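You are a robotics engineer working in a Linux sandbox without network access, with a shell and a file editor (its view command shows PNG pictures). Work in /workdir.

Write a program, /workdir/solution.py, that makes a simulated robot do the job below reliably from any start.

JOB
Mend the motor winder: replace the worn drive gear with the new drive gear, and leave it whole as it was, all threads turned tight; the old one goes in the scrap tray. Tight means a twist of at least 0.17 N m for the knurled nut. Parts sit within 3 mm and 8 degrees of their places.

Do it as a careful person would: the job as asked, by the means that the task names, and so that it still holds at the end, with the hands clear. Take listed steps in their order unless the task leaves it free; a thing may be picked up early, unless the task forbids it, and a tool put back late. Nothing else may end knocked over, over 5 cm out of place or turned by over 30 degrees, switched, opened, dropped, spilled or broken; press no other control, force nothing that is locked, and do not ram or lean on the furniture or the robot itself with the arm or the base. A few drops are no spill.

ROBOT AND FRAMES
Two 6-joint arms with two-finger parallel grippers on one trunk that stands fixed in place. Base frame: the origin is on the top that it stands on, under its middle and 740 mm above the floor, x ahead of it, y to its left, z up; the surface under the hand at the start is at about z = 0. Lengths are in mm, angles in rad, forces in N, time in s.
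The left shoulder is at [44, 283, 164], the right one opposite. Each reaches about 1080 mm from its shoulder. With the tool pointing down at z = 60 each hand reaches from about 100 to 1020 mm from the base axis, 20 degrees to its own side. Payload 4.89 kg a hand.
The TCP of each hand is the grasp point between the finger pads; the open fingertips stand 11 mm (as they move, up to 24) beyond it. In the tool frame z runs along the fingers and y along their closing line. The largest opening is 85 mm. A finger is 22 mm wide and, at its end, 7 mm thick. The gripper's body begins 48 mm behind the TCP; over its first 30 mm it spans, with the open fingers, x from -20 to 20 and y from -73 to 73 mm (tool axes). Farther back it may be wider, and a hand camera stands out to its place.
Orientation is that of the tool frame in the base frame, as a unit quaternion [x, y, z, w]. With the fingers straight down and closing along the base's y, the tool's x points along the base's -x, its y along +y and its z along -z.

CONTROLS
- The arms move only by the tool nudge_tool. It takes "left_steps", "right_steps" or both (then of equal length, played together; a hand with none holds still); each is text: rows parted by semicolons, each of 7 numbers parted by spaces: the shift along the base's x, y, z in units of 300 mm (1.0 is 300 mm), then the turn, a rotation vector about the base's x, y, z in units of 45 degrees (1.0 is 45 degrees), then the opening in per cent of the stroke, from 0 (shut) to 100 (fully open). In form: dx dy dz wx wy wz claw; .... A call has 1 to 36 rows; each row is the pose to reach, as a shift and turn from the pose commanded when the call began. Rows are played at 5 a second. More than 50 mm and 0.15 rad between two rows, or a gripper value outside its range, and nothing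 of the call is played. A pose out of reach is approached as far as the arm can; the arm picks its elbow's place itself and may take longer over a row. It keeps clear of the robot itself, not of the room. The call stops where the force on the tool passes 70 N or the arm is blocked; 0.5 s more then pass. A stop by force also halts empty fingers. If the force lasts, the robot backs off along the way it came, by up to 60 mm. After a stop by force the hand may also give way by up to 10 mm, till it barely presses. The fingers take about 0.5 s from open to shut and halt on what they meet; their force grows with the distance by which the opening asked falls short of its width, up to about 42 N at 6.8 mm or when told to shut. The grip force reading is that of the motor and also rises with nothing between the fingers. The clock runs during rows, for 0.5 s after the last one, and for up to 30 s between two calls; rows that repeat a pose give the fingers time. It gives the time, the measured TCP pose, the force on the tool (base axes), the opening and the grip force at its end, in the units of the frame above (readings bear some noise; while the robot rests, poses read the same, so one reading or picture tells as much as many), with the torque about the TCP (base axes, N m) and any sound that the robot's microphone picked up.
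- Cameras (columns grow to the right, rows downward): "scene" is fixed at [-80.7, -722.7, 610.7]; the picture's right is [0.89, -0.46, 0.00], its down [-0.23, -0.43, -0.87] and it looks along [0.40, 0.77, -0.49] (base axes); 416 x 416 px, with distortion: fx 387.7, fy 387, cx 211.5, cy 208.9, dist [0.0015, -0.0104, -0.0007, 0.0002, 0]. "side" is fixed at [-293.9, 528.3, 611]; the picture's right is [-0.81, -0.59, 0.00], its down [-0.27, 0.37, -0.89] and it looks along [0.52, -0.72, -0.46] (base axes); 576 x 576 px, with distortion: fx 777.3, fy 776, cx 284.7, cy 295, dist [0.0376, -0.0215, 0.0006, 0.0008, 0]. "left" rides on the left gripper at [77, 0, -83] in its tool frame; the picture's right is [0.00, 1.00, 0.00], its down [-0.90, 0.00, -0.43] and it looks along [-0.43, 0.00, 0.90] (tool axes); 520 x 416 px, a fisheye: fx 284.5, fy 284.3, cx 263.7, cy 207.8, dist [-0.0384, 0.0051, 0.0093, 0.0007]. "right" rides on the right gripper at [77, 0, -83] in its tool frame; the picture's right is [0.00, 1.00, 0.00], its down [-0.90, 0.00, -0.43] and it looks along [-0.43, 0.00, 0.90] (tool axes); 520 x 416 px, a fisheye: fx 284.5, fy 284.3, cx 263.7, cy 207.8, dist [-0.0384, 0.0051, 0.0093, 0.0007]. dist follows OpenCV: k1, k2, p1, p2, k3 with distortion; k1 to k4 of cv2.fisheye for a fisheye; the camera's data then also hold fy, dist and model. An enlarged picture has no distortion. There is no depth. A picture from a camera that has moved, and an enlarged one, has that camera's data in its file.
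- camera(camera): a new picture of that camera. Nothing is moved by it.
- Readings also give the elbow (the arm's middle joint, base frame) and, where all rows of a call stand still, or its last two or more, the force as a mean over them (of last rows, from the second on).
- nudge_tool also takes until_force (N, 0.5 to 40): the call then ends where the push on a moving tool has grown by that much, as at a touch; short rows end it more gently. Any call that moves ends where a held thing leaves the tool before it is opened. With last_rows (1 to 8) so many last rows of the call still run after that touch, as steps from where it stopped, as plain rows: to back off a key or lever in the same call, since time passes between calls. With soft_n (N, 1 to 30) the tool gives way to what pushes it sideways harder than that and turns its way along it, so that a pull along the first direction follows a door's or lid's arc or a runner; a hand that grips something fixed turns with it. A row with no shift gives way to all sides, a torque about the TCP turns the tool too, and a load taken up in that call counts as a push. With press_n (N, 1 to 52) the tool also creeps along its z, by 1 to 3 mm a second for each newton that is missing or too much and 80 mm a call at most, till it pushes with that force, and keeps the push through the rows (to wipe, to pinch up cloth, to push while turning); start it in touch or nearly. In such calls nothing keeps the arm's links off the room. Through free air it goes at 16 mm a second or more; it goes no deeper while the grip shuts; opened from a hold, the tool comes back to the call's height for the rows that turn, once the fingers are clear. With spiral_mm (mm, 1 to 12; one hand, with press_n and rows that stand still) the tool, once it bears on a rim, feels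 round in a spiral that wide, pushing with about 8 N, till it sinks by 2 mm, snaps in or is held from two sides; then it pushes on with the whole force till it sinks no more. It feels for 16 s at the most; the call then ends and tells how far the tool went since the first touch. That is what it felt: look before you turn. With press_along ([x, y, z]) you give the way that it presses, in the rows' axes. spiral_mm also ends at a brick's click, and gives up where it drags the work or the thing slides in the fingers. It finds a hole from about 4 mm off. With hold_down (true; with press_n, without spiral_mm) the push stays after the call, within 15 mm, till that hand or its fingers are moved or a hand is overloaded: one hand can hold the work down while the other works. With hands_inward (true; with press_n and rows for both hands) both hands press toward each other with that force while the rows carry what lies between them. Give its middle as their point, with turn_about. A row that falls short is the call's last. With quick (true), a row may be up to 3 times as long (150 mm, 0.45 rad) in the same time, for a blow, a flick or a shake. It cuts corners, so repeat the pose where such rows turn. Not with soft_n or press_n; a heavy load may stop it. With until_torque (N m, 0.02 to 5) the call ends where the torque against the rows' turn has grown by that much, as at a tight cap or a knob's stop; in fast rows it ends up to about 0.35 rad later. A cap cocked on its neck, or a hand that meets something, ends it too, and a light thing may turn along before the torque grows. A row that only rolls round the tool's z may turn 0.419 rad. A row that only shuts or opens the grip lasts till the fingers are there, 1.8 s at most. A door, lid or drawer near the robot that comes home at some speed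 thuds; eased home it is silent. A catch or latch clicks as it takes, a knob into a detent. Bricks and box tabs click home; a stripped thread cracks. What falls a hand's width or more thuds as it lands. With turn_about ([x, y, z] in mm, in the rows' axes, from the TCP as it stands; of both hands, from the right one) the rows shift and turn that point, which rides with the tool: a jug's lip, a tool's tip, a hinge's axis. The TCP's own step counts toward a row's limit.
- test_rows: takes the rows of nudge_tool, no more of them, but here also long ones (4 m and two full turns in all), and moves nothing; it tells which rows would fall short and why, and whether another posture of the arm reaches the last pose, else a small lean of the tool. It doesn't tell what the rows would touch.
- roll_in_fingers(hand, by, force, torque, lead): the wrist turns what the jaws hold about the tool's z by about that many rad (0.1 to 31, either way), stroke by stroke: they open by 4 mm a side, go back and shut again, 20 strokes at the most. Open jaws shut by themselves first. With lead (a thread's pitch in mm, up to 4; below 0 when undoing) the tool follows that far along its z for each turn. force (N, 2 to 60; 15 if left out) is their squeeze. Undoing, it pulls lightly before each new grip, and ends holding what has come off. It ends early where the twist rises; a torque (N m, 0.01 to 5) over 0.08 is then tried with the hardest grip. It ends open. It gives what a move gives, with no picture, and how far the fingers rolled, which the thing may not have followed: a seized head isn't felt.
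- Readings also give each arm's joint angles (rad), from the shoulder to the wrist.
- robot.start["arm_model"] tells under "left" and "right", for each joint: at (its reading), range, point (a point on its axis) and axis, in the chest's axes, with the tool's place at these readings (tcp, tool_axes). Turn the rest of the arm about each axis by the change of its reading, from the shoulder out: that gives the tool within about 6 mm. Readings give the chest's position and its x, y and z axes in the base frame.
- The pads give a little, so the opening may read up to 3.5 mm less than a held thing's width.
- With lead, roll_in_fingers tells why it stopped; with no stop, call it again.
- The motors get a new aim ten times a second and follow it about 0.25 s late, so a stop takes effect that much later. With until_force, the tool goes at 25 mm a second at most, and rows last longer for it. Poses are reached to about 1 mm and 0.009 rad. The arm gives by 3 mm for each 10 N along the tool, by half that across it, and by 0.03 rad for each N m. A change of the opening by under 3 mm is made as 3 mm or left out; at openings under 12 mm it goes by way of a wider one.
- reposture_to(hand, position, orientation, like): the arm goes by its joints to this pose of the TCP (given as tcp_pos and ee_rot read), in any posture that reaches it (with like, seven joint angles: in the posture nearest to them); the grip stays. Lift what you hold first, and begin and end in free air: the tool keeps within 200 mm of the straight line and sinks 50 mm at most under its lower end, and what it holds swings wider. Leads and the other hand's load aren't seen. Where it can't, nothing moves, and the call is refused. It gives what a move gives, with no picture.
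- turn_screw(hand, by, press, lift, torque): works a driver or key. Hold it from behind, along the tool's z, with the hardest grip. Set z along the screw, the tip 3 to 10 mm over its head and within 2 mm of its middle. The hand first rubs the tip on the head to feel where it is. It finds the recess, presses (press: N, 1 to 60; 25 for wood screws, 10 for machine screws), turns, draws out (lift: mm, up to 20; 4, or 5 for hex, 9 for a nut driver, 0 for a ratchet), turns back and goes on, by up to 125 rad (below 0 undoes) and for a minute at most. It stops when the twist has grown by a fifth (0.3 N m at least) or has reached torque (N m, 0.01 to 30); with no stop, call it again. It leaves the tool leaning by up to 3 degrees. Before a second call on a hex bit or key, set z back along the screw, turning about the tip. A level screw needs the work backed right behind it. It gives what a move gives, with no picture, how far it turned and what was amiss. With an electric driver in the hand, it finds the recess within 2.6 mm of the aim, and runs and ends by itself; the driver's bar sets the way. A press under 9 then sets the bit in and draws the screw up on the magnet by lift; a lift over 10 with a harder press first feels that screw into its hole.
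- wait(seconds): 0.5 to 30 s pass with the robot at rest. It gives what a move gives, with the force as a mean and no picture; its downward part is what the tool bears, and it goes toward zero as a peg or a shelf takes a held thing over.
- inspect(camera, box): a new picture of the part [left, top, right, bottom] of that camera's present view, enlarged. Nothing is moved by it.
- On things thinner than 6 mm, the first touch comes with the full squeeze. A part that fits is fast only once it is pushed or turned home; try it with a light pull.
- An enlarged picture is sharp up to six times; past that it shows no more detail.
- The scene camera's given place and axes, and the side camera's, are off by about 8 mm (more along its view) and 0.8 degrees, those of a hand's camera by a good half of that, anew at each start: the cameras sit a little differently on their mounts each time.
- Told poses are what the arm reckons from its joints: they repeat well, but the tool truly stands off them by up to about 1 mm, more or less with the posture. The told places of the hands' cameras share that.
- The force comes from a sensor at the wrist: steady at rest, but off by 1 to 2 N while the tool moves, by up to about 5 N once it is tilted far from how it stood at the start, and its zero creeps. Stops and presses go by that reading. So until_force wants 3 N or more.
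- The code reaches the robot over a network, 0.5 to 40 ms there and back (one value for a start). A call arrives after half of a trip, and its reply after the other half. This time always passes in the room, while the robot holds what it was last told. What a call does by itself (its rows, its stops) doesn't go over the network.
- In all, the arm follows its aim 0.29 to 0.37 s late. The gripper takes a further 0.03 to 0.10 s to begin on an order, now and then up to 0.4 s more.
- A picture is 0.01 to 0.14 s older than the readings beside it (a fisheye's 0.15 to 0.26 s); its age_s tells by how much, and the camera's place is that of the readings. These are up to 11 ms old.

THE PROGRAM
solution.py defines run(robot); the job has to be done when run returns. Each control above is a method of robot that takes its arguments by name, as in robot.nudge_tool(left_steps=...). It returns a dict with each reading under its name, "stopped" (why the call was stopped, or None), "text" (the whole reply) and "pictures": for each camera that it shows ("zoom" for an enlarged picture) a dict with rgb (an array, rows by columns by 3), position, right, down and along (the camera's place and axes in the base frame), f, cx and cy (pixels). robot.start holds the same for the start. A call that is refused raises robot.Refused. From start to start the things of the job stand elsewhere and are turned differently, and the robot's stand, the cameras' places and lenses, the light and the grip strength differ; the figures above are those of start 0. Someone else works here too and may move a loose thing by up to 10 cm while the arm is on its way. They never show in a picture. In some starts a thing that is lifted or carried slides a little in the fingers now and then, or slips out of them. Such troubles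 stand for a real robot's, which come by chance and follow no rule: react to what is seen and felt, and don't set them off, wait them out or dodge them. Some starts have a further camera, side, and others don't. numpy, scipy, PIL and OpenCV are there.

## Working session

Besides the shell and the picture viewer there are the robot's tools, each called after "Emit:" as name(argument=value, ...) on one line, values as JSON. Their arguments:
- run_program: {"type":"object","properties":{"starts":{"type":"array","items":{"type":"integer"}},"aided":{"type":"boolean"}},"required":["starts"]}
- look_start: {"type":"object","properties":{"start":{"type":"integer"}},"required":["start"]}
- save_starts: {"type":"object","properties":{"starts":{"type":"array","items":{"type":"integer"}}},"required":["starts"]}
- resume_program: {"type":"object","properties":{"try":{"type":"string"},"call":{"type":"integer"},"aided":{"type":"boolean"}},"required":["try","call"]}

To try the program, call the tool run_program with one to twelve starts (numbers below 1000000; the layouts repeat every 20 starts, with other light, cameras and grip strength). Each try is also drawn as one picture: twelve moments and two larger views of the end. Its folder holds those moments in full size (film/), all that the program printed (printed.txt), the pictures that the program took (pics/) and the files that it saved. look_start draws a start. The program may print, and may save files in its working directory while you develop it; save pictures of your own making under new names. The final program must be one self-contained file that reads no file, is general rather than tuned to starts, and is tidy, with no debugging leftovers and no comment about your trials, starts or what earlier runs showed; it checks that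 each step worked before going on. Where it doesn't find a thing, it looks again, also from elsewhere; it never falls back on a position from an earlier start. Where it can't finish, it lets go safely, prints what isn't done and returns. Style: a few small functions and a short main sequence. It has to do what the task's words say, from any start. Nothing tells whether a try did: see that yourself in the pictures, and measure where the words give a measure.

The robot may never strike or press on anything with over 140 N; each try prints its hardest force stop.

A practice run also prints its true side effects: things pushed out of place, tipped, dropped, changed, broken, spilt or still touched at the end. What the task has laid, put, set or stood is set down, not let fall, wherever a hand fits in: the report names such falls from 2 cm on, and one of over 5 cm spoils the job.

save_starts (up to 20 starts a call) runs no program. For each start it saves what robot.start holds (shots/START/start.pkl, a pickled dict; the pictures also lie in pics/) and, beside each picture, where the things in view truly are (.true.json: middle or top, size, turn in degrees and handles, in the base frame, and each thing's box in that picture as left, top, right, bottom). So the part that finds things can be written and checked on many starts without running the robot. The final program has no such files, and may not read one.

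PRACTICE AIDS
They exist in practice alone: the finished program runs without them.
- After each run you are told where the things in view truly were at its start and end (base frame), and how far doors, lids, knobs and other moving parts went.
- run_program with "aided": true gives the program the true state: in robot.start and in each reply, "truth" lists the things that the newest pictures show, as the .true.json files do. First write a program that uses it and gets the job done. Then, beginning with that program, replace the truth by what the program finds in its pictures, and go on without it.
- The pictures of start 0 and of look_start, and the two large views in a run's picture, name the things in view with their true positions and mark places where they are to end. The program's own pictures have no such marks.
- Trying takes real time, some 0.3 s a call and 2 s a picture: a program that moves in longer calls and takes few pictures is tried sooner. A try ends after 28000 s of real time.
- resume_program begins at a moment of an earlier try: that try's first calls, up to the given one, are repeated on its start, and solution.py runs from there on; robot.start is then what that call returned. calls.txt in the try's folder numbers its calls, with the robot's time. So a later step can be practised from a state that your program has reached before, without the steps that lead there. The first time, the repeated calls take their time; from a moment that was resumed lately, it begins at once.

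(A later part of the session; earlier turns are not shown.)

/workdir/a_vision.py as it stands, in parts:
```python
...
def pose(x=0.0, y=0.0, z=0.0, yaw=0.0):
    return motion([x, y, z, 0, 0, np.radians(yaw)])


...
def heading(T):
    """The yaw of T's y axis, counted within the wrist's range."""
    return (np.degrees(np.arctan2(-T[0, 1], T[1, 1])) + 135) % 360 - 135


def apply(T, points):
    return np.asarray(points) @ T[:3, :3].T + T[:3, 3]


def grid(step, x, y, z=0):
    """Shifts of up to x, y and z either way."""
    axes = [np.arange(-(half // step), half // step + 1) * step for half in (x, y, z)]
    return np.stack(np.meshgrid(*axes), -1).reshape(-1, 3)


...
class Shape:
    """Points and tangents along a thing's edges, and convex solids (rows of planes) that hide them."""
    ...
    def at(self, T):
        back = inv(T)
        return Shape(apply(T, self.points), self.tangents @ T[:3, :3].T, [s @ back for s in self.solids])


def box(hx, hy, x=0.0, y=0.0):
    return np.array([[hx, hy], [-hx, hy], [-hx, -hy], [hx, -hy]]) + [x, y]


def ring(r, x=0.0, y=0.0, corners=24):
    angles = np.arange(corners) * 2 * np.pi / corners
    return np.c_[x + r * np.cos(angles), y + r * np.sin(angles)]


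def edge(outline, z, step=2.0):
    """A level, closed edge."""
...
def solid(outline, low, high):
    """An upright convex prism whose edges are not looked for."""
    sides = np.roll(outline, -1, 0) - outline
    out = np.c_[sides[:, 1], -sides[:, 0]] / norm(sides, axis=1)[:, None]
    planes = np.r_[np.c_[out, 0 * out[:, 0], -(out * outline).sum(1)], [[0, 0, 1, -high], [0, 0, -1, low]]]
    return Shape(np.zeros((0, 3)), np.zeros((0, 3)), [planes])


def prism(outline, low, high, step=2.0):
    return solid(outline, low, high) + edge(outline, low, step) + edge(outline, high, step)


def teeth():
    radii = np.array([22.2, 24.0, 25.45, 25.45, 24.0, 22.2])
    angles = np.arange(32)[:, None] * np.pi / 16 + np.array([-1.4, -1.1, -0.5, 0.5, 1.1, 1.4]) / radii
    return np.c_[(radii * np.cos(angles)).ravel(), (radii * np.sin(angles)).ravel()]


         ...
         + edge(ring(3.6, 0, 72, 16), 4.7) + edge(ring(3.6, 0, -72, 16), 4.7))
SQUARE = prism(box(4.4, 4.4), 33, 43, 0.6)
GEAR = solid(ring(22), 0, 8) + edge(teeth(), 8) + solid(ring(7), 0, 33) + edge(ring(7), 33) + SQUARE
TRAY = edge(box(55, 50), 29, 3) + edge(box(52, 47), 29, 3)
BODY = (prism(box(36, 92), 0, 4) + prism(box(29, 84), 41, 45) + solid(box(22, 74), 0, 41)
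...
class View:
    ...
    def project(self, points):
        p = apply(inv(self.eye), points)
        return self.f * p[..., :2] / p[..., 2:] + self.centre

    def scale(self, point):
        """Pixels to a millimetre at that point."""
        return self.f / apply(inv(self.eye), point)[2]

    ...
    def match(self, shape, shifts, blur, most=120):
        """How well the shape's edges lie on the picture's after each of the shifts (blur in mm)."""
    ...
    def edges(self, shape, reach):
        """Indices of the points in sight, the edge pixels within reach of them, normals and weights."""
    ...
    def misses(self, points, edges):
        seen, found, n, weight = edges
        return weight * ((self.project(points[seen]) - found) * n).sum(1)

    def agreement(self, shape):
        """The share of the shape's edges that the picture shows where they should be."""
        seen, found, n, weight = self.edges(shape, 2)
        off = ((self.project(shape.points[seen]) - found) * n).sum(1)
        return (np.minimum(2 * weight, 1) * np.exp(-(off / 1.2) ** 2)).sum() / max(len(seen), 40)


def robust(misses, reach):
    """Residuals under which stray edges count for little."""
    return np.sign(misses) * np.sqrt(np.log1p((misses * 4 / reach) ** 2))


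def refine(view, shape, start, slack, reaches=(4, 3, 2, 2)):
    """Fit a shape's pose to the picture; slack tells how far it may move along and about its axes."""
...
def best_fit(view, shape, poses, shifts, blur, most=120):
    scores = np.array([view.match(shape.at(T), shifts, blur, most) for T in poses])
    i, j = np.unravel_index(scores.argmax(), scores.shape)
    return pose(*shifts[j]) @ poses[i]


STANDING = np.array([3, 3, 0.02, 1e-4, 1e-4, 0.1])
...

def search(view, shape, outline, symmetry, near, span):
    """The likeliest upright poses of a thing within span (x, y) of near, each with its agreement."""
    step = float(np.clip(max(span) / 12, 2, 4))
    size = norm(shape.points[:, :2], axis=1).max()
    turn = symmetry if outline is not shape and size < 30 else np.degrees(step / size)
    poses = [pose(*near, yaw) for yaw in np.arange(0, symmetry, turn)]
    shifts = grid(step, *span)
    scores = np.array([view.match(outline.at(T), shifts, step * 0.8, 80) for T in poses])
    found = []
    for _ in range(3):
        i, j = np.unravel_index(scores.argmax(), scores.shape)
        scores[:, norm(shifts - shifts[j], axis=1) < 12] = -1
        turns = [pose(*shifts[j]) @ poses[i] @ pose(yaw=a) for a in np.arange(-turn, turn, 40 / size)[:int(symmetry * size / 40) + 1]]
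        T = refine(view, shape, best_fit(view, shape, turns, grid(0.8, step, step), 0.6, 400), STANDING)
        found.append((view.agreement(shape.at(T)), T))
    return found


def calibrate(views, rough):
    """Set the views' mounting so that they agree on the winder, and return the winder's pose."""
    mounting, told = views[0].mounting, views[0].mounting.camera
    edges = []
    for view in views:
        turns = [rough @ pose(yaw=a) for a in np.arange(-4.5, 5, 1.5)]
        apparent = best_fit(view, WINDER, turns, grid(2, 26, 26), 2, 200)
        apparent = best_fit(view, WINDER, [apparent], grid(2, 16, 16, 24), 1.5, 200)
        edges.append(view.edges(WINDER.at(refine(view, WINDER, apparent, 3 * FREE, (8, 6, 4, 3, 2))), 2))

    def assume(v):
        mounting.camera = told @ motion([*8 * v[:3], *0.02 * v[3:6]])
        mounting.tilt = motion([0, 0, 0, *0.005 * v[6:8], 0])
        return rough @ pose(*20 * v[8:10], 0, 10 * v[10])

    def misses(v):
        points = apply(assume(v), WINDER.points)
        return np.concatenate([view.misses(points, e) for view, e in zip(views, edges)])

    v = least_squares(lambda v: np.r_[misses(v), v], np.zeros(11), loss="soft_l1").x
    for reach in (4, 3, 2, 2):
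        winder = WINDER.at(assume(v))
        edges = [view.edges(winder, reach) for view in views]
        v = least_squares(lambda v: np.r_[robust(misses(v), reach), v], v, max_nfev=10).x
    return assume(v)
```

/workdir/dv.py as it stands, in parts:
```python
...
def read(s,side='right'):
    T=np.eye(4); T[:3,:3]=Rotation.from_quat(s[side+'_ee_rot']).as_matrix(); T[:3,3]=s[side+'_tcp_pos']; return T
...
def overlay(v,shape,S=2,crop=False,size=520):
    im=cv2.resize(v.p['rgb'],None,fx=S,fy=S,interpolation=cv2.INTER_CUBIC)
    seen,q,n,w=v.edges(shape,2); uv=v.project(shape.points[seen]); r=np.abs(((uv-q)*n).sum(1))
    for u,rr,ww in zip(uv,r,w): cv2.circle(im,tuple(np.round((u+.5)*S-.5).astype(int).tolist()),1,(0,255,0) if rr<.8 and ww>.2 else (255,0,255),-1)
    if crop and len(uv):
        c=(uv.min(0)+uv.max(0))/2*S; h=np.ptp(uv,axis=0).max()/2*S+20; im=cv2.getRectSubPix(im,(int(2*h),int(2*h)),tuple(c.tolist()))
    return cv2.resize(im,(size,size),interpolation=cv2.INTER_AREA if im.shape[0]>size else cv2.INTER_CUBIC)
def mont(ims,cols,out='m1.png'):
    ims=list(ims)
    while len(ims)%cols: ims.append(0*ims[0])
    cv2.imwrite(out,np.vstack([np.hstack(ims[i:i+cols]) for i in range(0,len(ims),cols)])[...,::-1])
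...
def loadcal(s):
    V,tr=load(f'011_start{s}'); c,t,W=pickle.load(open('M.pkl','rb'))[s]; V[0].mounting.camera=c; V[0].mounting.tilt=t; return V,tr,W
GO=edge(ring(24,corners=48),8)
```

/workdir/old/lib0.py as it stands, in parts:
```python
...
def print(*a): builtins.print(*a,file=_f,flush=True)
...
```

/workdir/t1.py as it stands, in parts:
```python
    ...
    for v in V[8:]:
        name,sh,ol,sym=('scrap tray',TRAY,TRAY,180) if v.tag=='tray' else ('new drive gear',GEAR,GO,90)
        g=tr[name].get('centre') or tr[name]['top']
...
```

View /workdir/m1.png

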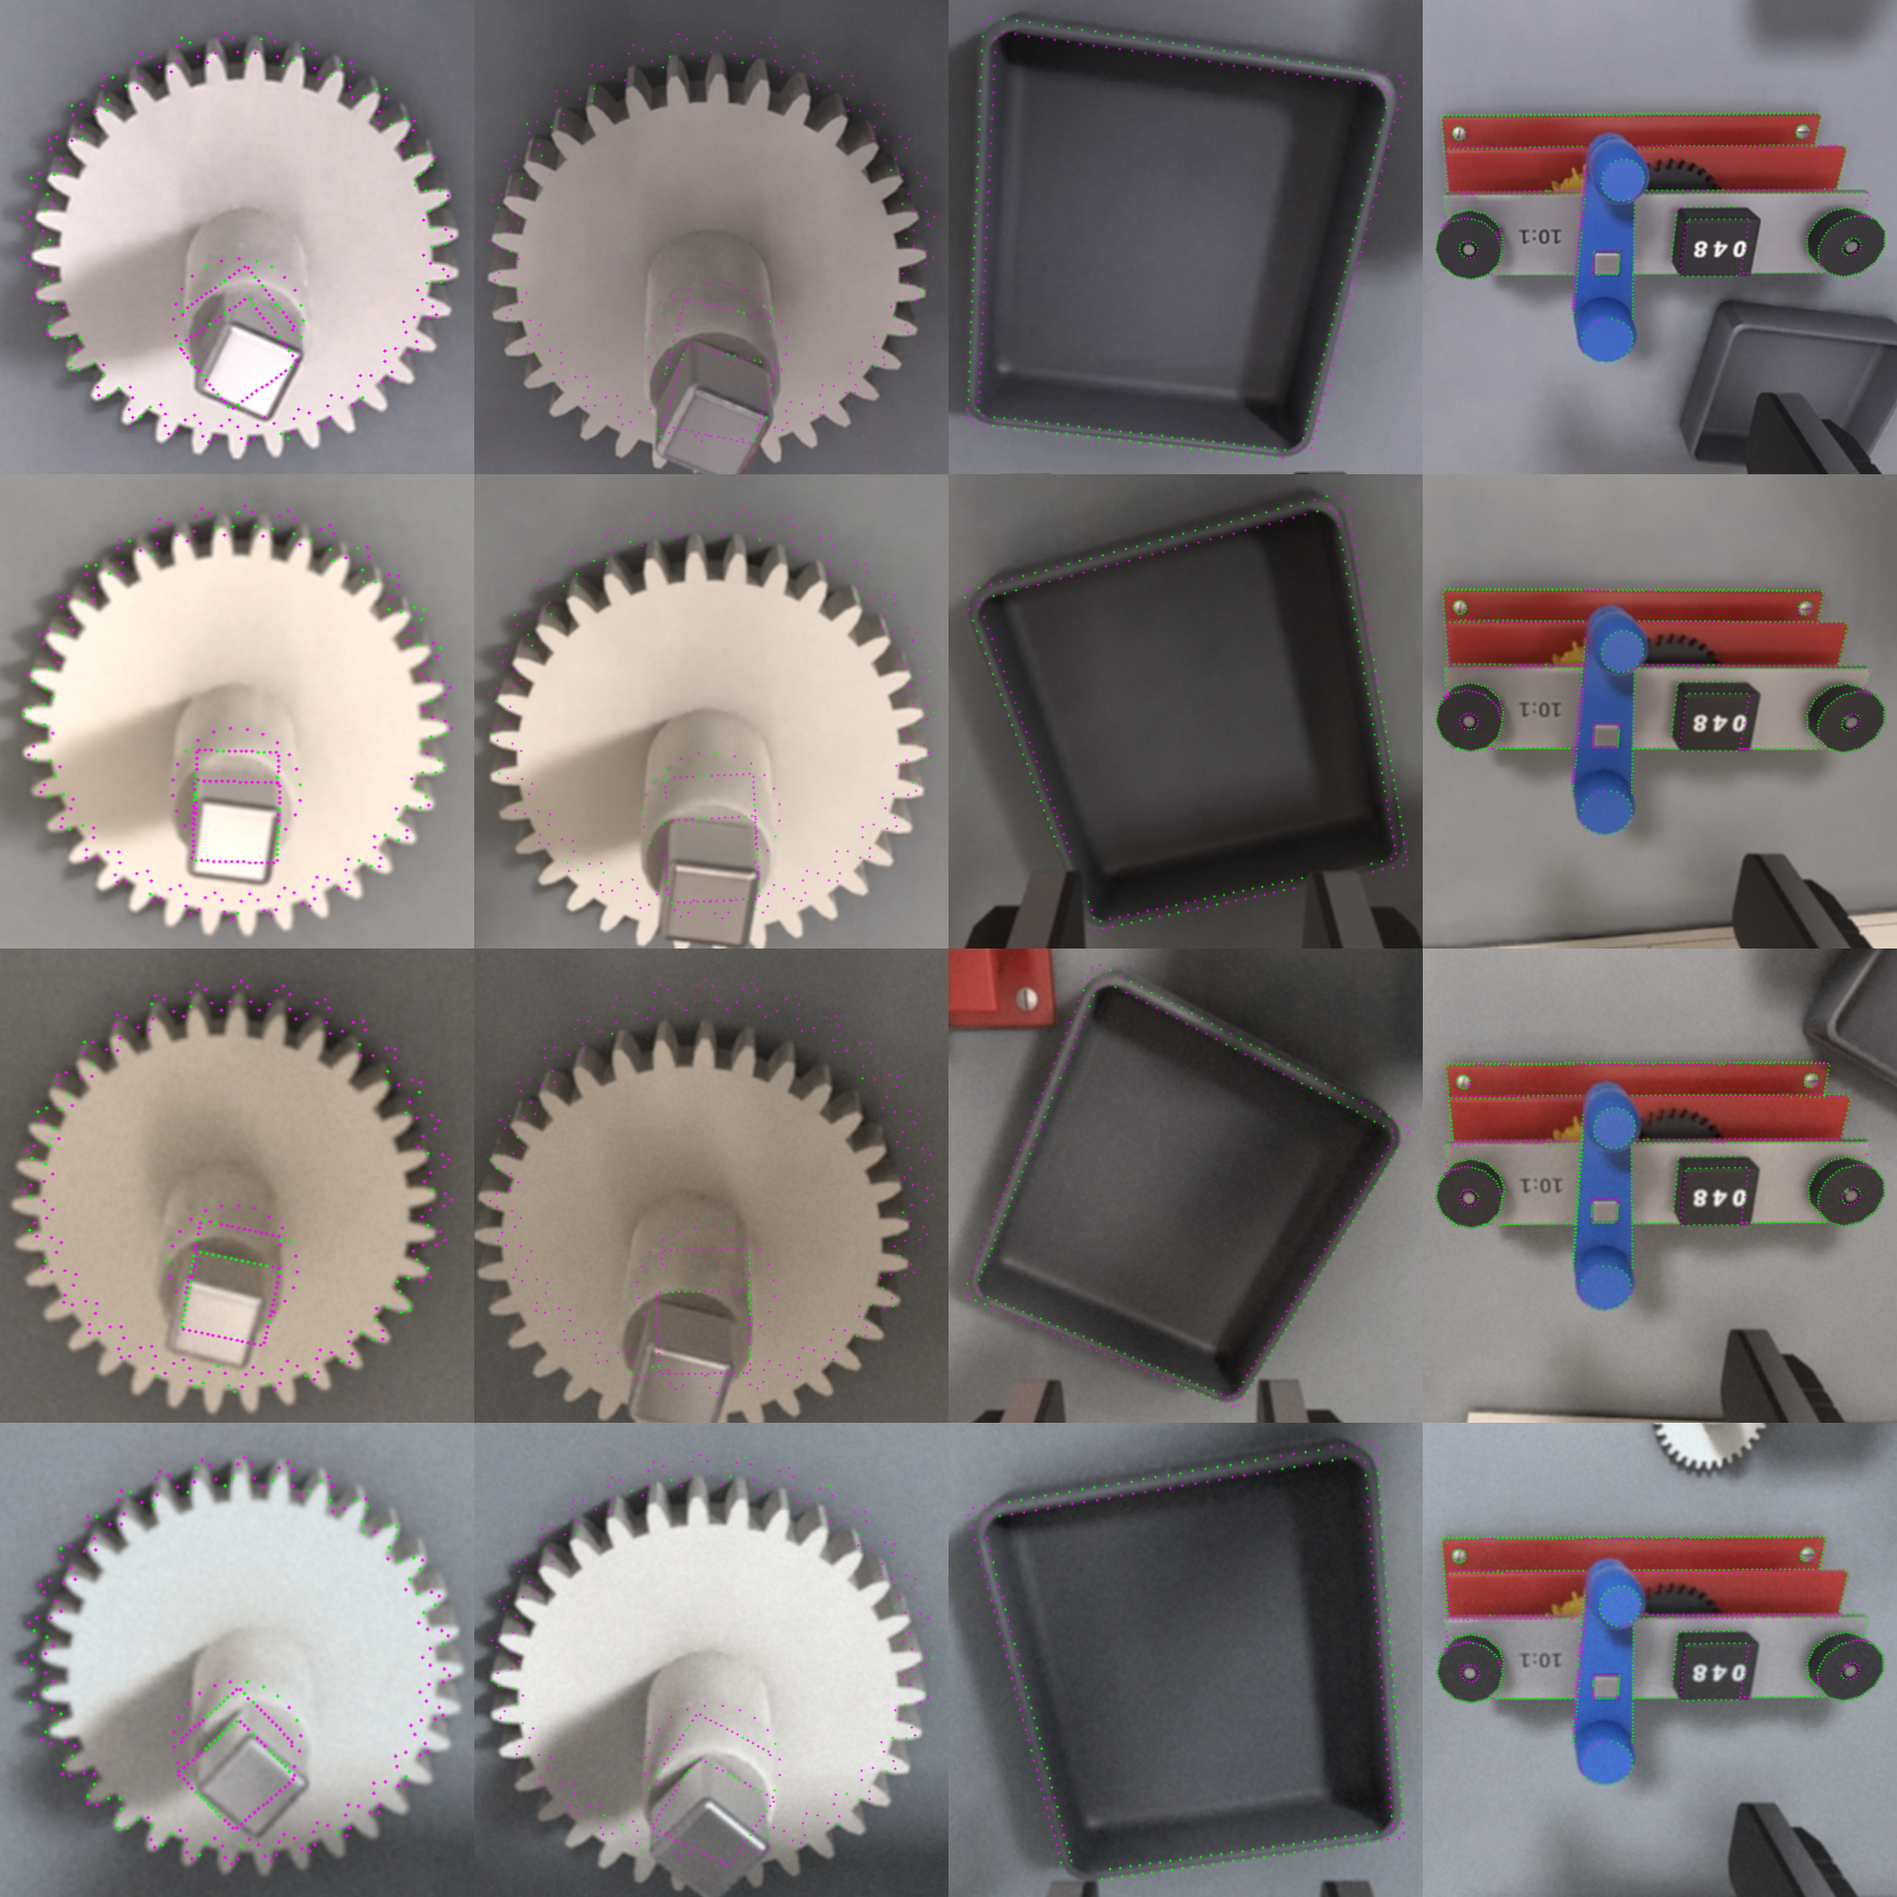

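```bash
cd /workdir && python - <<'EOF'
s=open('a_vision.py').read()
i=s.index('def search'); j=s.index('def calibrate')
s=s[:i]+'''def search(view, shape, outline, symmetry, near, span):
    """The likeliest upright poses of a thing within span (x, y) of near, each with its agreement."""
    size = norm(shape.points[:, :2], axis=1).max()
    turn = np.degrees(3.5 / size) if outline is shape else symmetry
    poses = [pose(*near, yaw) for yaw in np.arange(0, symmetry, turn)]
    shifts = grid(3.5, *span)
    scores = np.array([view.match(outline.at(T), shifts, 3.5, 80) for T in poses])
    found = []
    for _ in range(3):
        i, j = np.unravel_index(scores.argmax(), scores.shape)
        scores[:, norm(shifts - shifts[j], axis=1) < 12] = -1
        half = min(turn, symmetry / 2)
        turns = [pose(*shifts[j]) @ poses[i] @ pose(yaw=a) for a in np.arange(-half, half, 40 / size)]
        T = refine(view, shape, best_fit(view, shape, turns, grid(0.7, 5, 5), 0.6, 400), STANDING)
        found.append((view.agreement(shape.at(T)), T))
    return found


'''+s[j:]
open('a_vision.py','w').write(s)
EOF
cat > t2.py <<'EOF'
from dv import *
G=[];TR=[]
for s in range(100,112):
    V,tr,W=loadcal(s); out=[]
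    for v in V[8:]:
        name,sh,ol,sym=('scrap tray',TRAY,TRAY,180) if v.tag=='tray' else ('new drive gear',GEAR,GO,90)
        g=tr[name].get('centre') or tr[name]['top']
        q,T=max(search(v,sh,ol,sym,[g[0]+3,g[1]-2,0],(15,15)),key=lambda f:f[0])
        out.append(f"{v.tag} {T[:2,3]-g[:2]} {(heading(T)-tr[name]['yaw']+45)%90-45:.1f} {q:.2f}")
        (TR if v.tag=='tray' else G).append((v,T))
    print(s,out)
def gear(d):
    radii=np.array([d[0],23.9,d[1],d[1],23.9,d[0]]); a=np.arange(32)[:,None]*np.pi/16+d[2]/24+np.array([-d[3],-d[4],-d[5],d[5],d[4],d[3]])/radii
    t=np.c_[(radii*np.cos(a)).ravel(),(radii*np.sin(a)).ravel()]
    return solid(ring(22),0,8)+edge(t,d[6],9)+solid(ring(7),0,33)+edge(ring(d[7]),d[8],9)+solid(box(4.4,4.4),33,43)+edge(box(d[9],d[9]),d[8],d[9]/7.3)+edge(box(d[10],d[10]),d[11],d[10]/7.3)+edge(ring(d[12]),d[6],9)
def pfit(build,d,items,ks):
    d=np.array(d,float); d0=d.copy()
    for k in ks:
        S=build(d); items=[(v,refine(v,S,T,STANDING,(k,2))) for v,T in items]; E=[v.edges(S.at(T),k) for v,T in items]
        def res(d):
            P=build(d).points; return np.concatenate([robust(v.misses(apply(T,P),e),k) for (v,T),e in zip(items,E)]+[d-d0])
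        d=least_squares(res,d,max_nfev=8).x; print(d,np.mean([v.agreement(build(d).at(T)) for v,T in items]))
    return build(d),items
S,it=pfit(gear,[22.2,25.45,0,1.4,1.1,.5,8,7,33,4.4,4.4,43,7],G,(4,4,3,2,2))
ims=[overlay(v,S.at(T),S=3,crop=True,size=480) for v,T in it[:8]]
def rbox(hx,hy,z):
    e=edge(box(hx,hy),z,hx/15.3 if 0 else 1e9); P=[];T=[]
    for f in np.linspace(-.85,.85,24):
        P+=[[hx,hy*f,z],[-hx,hy*f,z],[hx*f,hy,z],[hx*f,-hy,z]];T+=[[0,1,0]]*2+[[1,0,0]]*2
    return Shape(np.array(P),np.array(T,float),[])
S,it=pfit(lambda d:rbox(d[0],d[0]-5,d[1])+rbox(d[2],d[2]-5,d[3]),[55,29,52.5,29],TR,(5,4,3,2,2))
ims+=[overlay(v,S.at(T),S=3,crop=True,size=480) for v,T in it[:4]]
mont(ims,4)
EOF
python t2.py
```

```text
100 ['gear160 [-0.08  0.19] -0.4 0.82', 'gear100 [-0.24  0.28] 10.8 0.61', 'tray [-1.15  0.47] -0.0 0.59']
101 ['gear160 [-0.01 -0.45] -0.3 0.79', 'gear100 [ 0.04 -0.24] -0.2 0.68', 'tray [0.29 0.25] -0.0 0.67']
102 ['gear160 [0.34 0.72] -0.1 0.80', 'gear100 [0.31 0.91] -0.1 0.69', 'tray [-0.46  0.01] -0.2 0.56']
103 ['gear160 [0.05 0.53] -0.2 0.78', 'gear100 [-0.03  0.79] -0.2 0.70', 'tray [0.62 0.67] -0.2 0.59']
104 ['gear160 [-0.22 -0.09] -0.2 0.82', 'gear100 [-0.03  0.02] -0.2 0.68', 'tray [-0.64  0.06] 0.1 0.59']
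105 ['gear160 [-0.22  0.68] 0.4 0.79', 'gear100 [-0.25  0.73] 11.7 0.64', 'tray [-0.64  0.92] 0.4 0.59']
106 ['gear160 [-0.03  0.65] -0.3 0.78', 'gear100 [-0.01  0.13] -0.3 0.67', 'tray [-1.09  0.11] -0.2 0.62']
107 ['gear160 [0.31 0.08] -0.0 0.80', 'gear100 [-0.09  0.07] -0.1 0.71', 'tray [-0.3   0.86] -0.3 0.57']
108 ['gear160 [-0.98  0.28] 0.7 0.77', 'gear100 [-1.01  0.03] 0.5 0.62', 'tray [-0.72  0.58] 0.0 0.60']
109 ['gear160 [0.21 0.87] 0.1 0.79', 'gear100 [-0.08  0.84] 0.2 0.71', 'tray [-0.05  0.54] -0.2 0.56']
110 ['gear160 [-0.33 -0.05] -0.1 0.77', 'gear100 [-0.32 -0.79] 0.5 0.58', 'tray [-0.21  1.07] 0.1 0.57']
111 ['gear160 [0.14 1.03] 0.4 0.82', 'gear100 [0.28 0.82] 0.4 0.69', 'tray [0.76 0.18] -0.1 0.64']
[22.2  25.35 -0.    1.26  0.99  0.53  8.02  6.51 33.23  4.4   4.3  42.83  7.08] 0.822292843509692
[22.2  25.35 -0.    1.26  0.99  0.53  8.    6.44 33.25  4.36  4.25 42.87  7.1 ] 0.8410682527083354
[22.2  25.36 -0.    1.26  0.99  0.52  7.98  6.43 33.26  4.34  4.23 42.9   7.09] 0.8461668365571885
[22.2  25.36 -0.    1.26  0.99  0.52  7.98  6.42 33.24  4.32  4.22 42.91  7.07] 0.848299343705202
[22.2  25.36 -0.    1.26  0.99  0.52  7.97  6.42 33.24  4.31  4.22 42.92  7.07] 0.8487959030508242
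[54.75 28.93 52.51 28.91] 0.8366607712543356
[54.75 28.92 52.51 28.9 ] 0.8409284325343415
[54.74 28.93 52.5  28.89] 0.8407709709502518
[54.73 28.95 52.5  28.88] 0.8410088947229828
[54.73 28.96 52.49 28.87] 0.8414796562109444
```

View /workdir/m1.png

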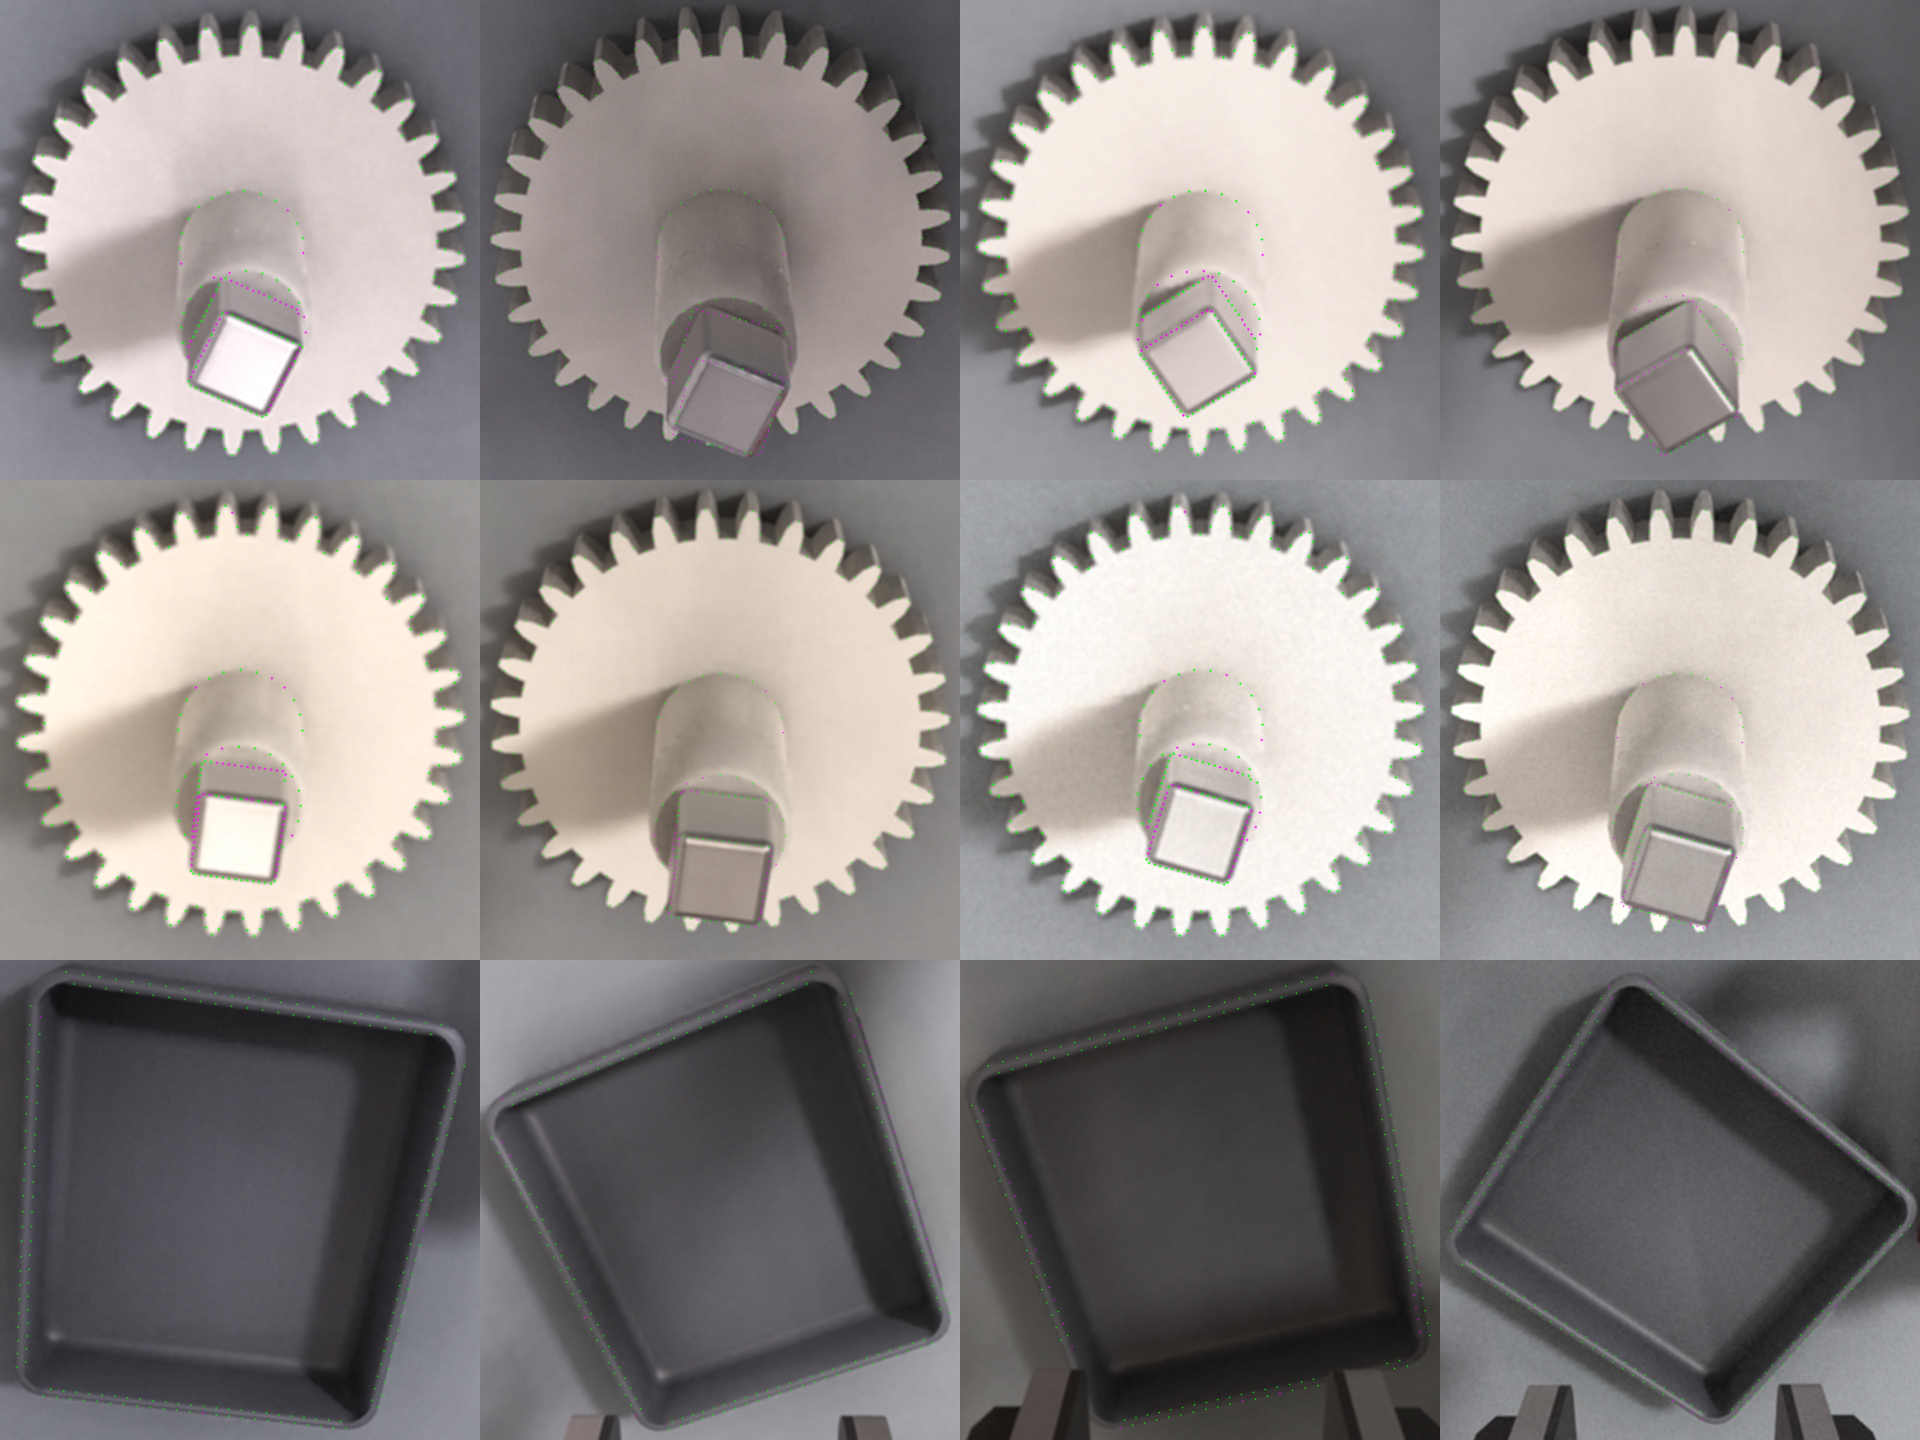

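```bash
cd /workdir && python - <<'EOF'
s=open('a_vision.py').read()
s=s.replace("radii = np.array([22.2, 24.0, 25.45, 25.45, 24.0, 22.2])","radii = np.array([22.2, 23.9, 25.36, 25.36, 23.9, 22.2])").replace("[-1.4, -1.1, -0.5, 0.5, 1.1, 1.4]","[-1.26, -1.0, -0.52, 0.52, 1.0, 1.26]")
s=s.replace("SQUARE = prism(box(4.4, 4.4), 33, 43, 0.6)\n","")
s=s.replace("GEAR = solid(ring(22), 0, 8) + edge(teeth(), 8) + solid(ring(7), 0, 33) + edge(ring(7), 33) + SQUARE","GEAR = (solid(ring(22), 0, 8) + edge(teeth(), 8) + solid(ring(7), 0, 33) + edge(ring(6.4), 33.2)\n        + prism(box(4.3, 4.3), 33.2, 42.9, 0.8))")
s=s.replace("TRAY = edge(box(55, 50), 29, 3) + edge(box(52, 47), 29, 3)","TRAY = edge(box(54.7, 49.7), 29, 3) + edge(box(52.5, 47.5), 29, 3)")
s=s.replace('''    def scale(self, point):''','''    def sample(self, points):
        """The colours at a sheet of points; not a number outside the picture."""
        uv = self.project(points).astype(np.float32)
        return cv2.remap(self.image, uv, None, cv2.INTER_LINEAR, borderValue=(np.nan,) * 3)

    def scale(self, point):''')
s=s.replace('''def calibrate(''','''def squared(view, gear):
    """The gear's pose turned by whole teeth till its axes lie along the square on its top."""
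    sheet = grid(0.125, 6, 6).reshape(97, 97, 3)
    gy, gx = np.gradient(np.nan_to_num(view.sample(apply(gear, sheet + [0, 0, 42.7]))), axis=(0, 1))
    slope = (gx + 1j * gy)[abs(norm(sheet, axis=2) - 4.6) < 1.2]
    turn = np.degrees(np.angle((slope ** 4 / (abs(slope) ** 2.5 + 1e-6)).sum())) / 4
    print(round(turn,1),end=' ')
    return gear @ pose(yaw=round(turn / 11.25) * 11.25)


def calibrate(''')
open('a_vision.py','w').write(s)
EOF
cat > t2.py <<'EOF'
from dv import *
ims=[]
for s in range(100,112):
    V,tr,W=loadcal(s); out=[]
    for v in V[8:10]:
        g=tr['new drive gear']
        T=refine(v,GEAR,best_fit(v,GEAR,[pose(*g['centre'][:2],0,g['yaw'])],grid(.3,2,2),.5),STANDING)
        squared(v,T); print('(%.2f)'%v.agreement(GEAR.at(T)),end=' ')
    print()
    sheet=(grid(2,210,340)+[230,0,0]).reshape(341,211,3)
    tiles=[]
    for v in V[:3]:
        im=np.log(v.image+25); g=norm(np.dstack(np.gradient(cv2.GaussianBlur(im,(0,0),.7),axis=(0,1))),axis=2)*v.scale([220,v.p['P'][1],0])
        uv=v.project(sheet).astype(np.float32)
        tiles.append(np.dstack([cv2.remap(cv2.dilate(g,np.ones((2,2))),uv,None,cv2.INTER_LINEAR,borderValue=np.nan),v.sample(sheet)]))
    A=np.nanmedian(tiles,axis=0); A=np.nan_to_num(A)
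    im=np.hstack([A[...,1:],np.repeat(np.clip(A[...,:1]/.12*255,0,255),3,2)]).astype(np.uint8); ims.append(cv2.resize(im,None,fx=1.13,fy=1.13))
mont(ims,4)
EOF
python t2.py 2>&1 | grep -v Warn
```

```text
0.3 (0.88) 0.4 (0.88) 
-0.4 (0.89) -1.9 (0.89) 
-0.3 (0.85) -0.3 (0.85) 
0.5 (0.87) 1.7 (0.88) 
-0.6 (0.90) 0.0 (0.88) 
-0.4 (0.88) -0.5 (0.87) 
-0.3 (0.91) -0.5 (0.87) 
-0.2 (0.88) 1.7 (0.90) 
1.3 (0.86) 0.3 (0.83) 
0.2 (0.91) -3.9 (0.86) 
0.3 (0.84) 0.2 (0.76) 
0.8 (0.88) -0.1 (0.87) 
```

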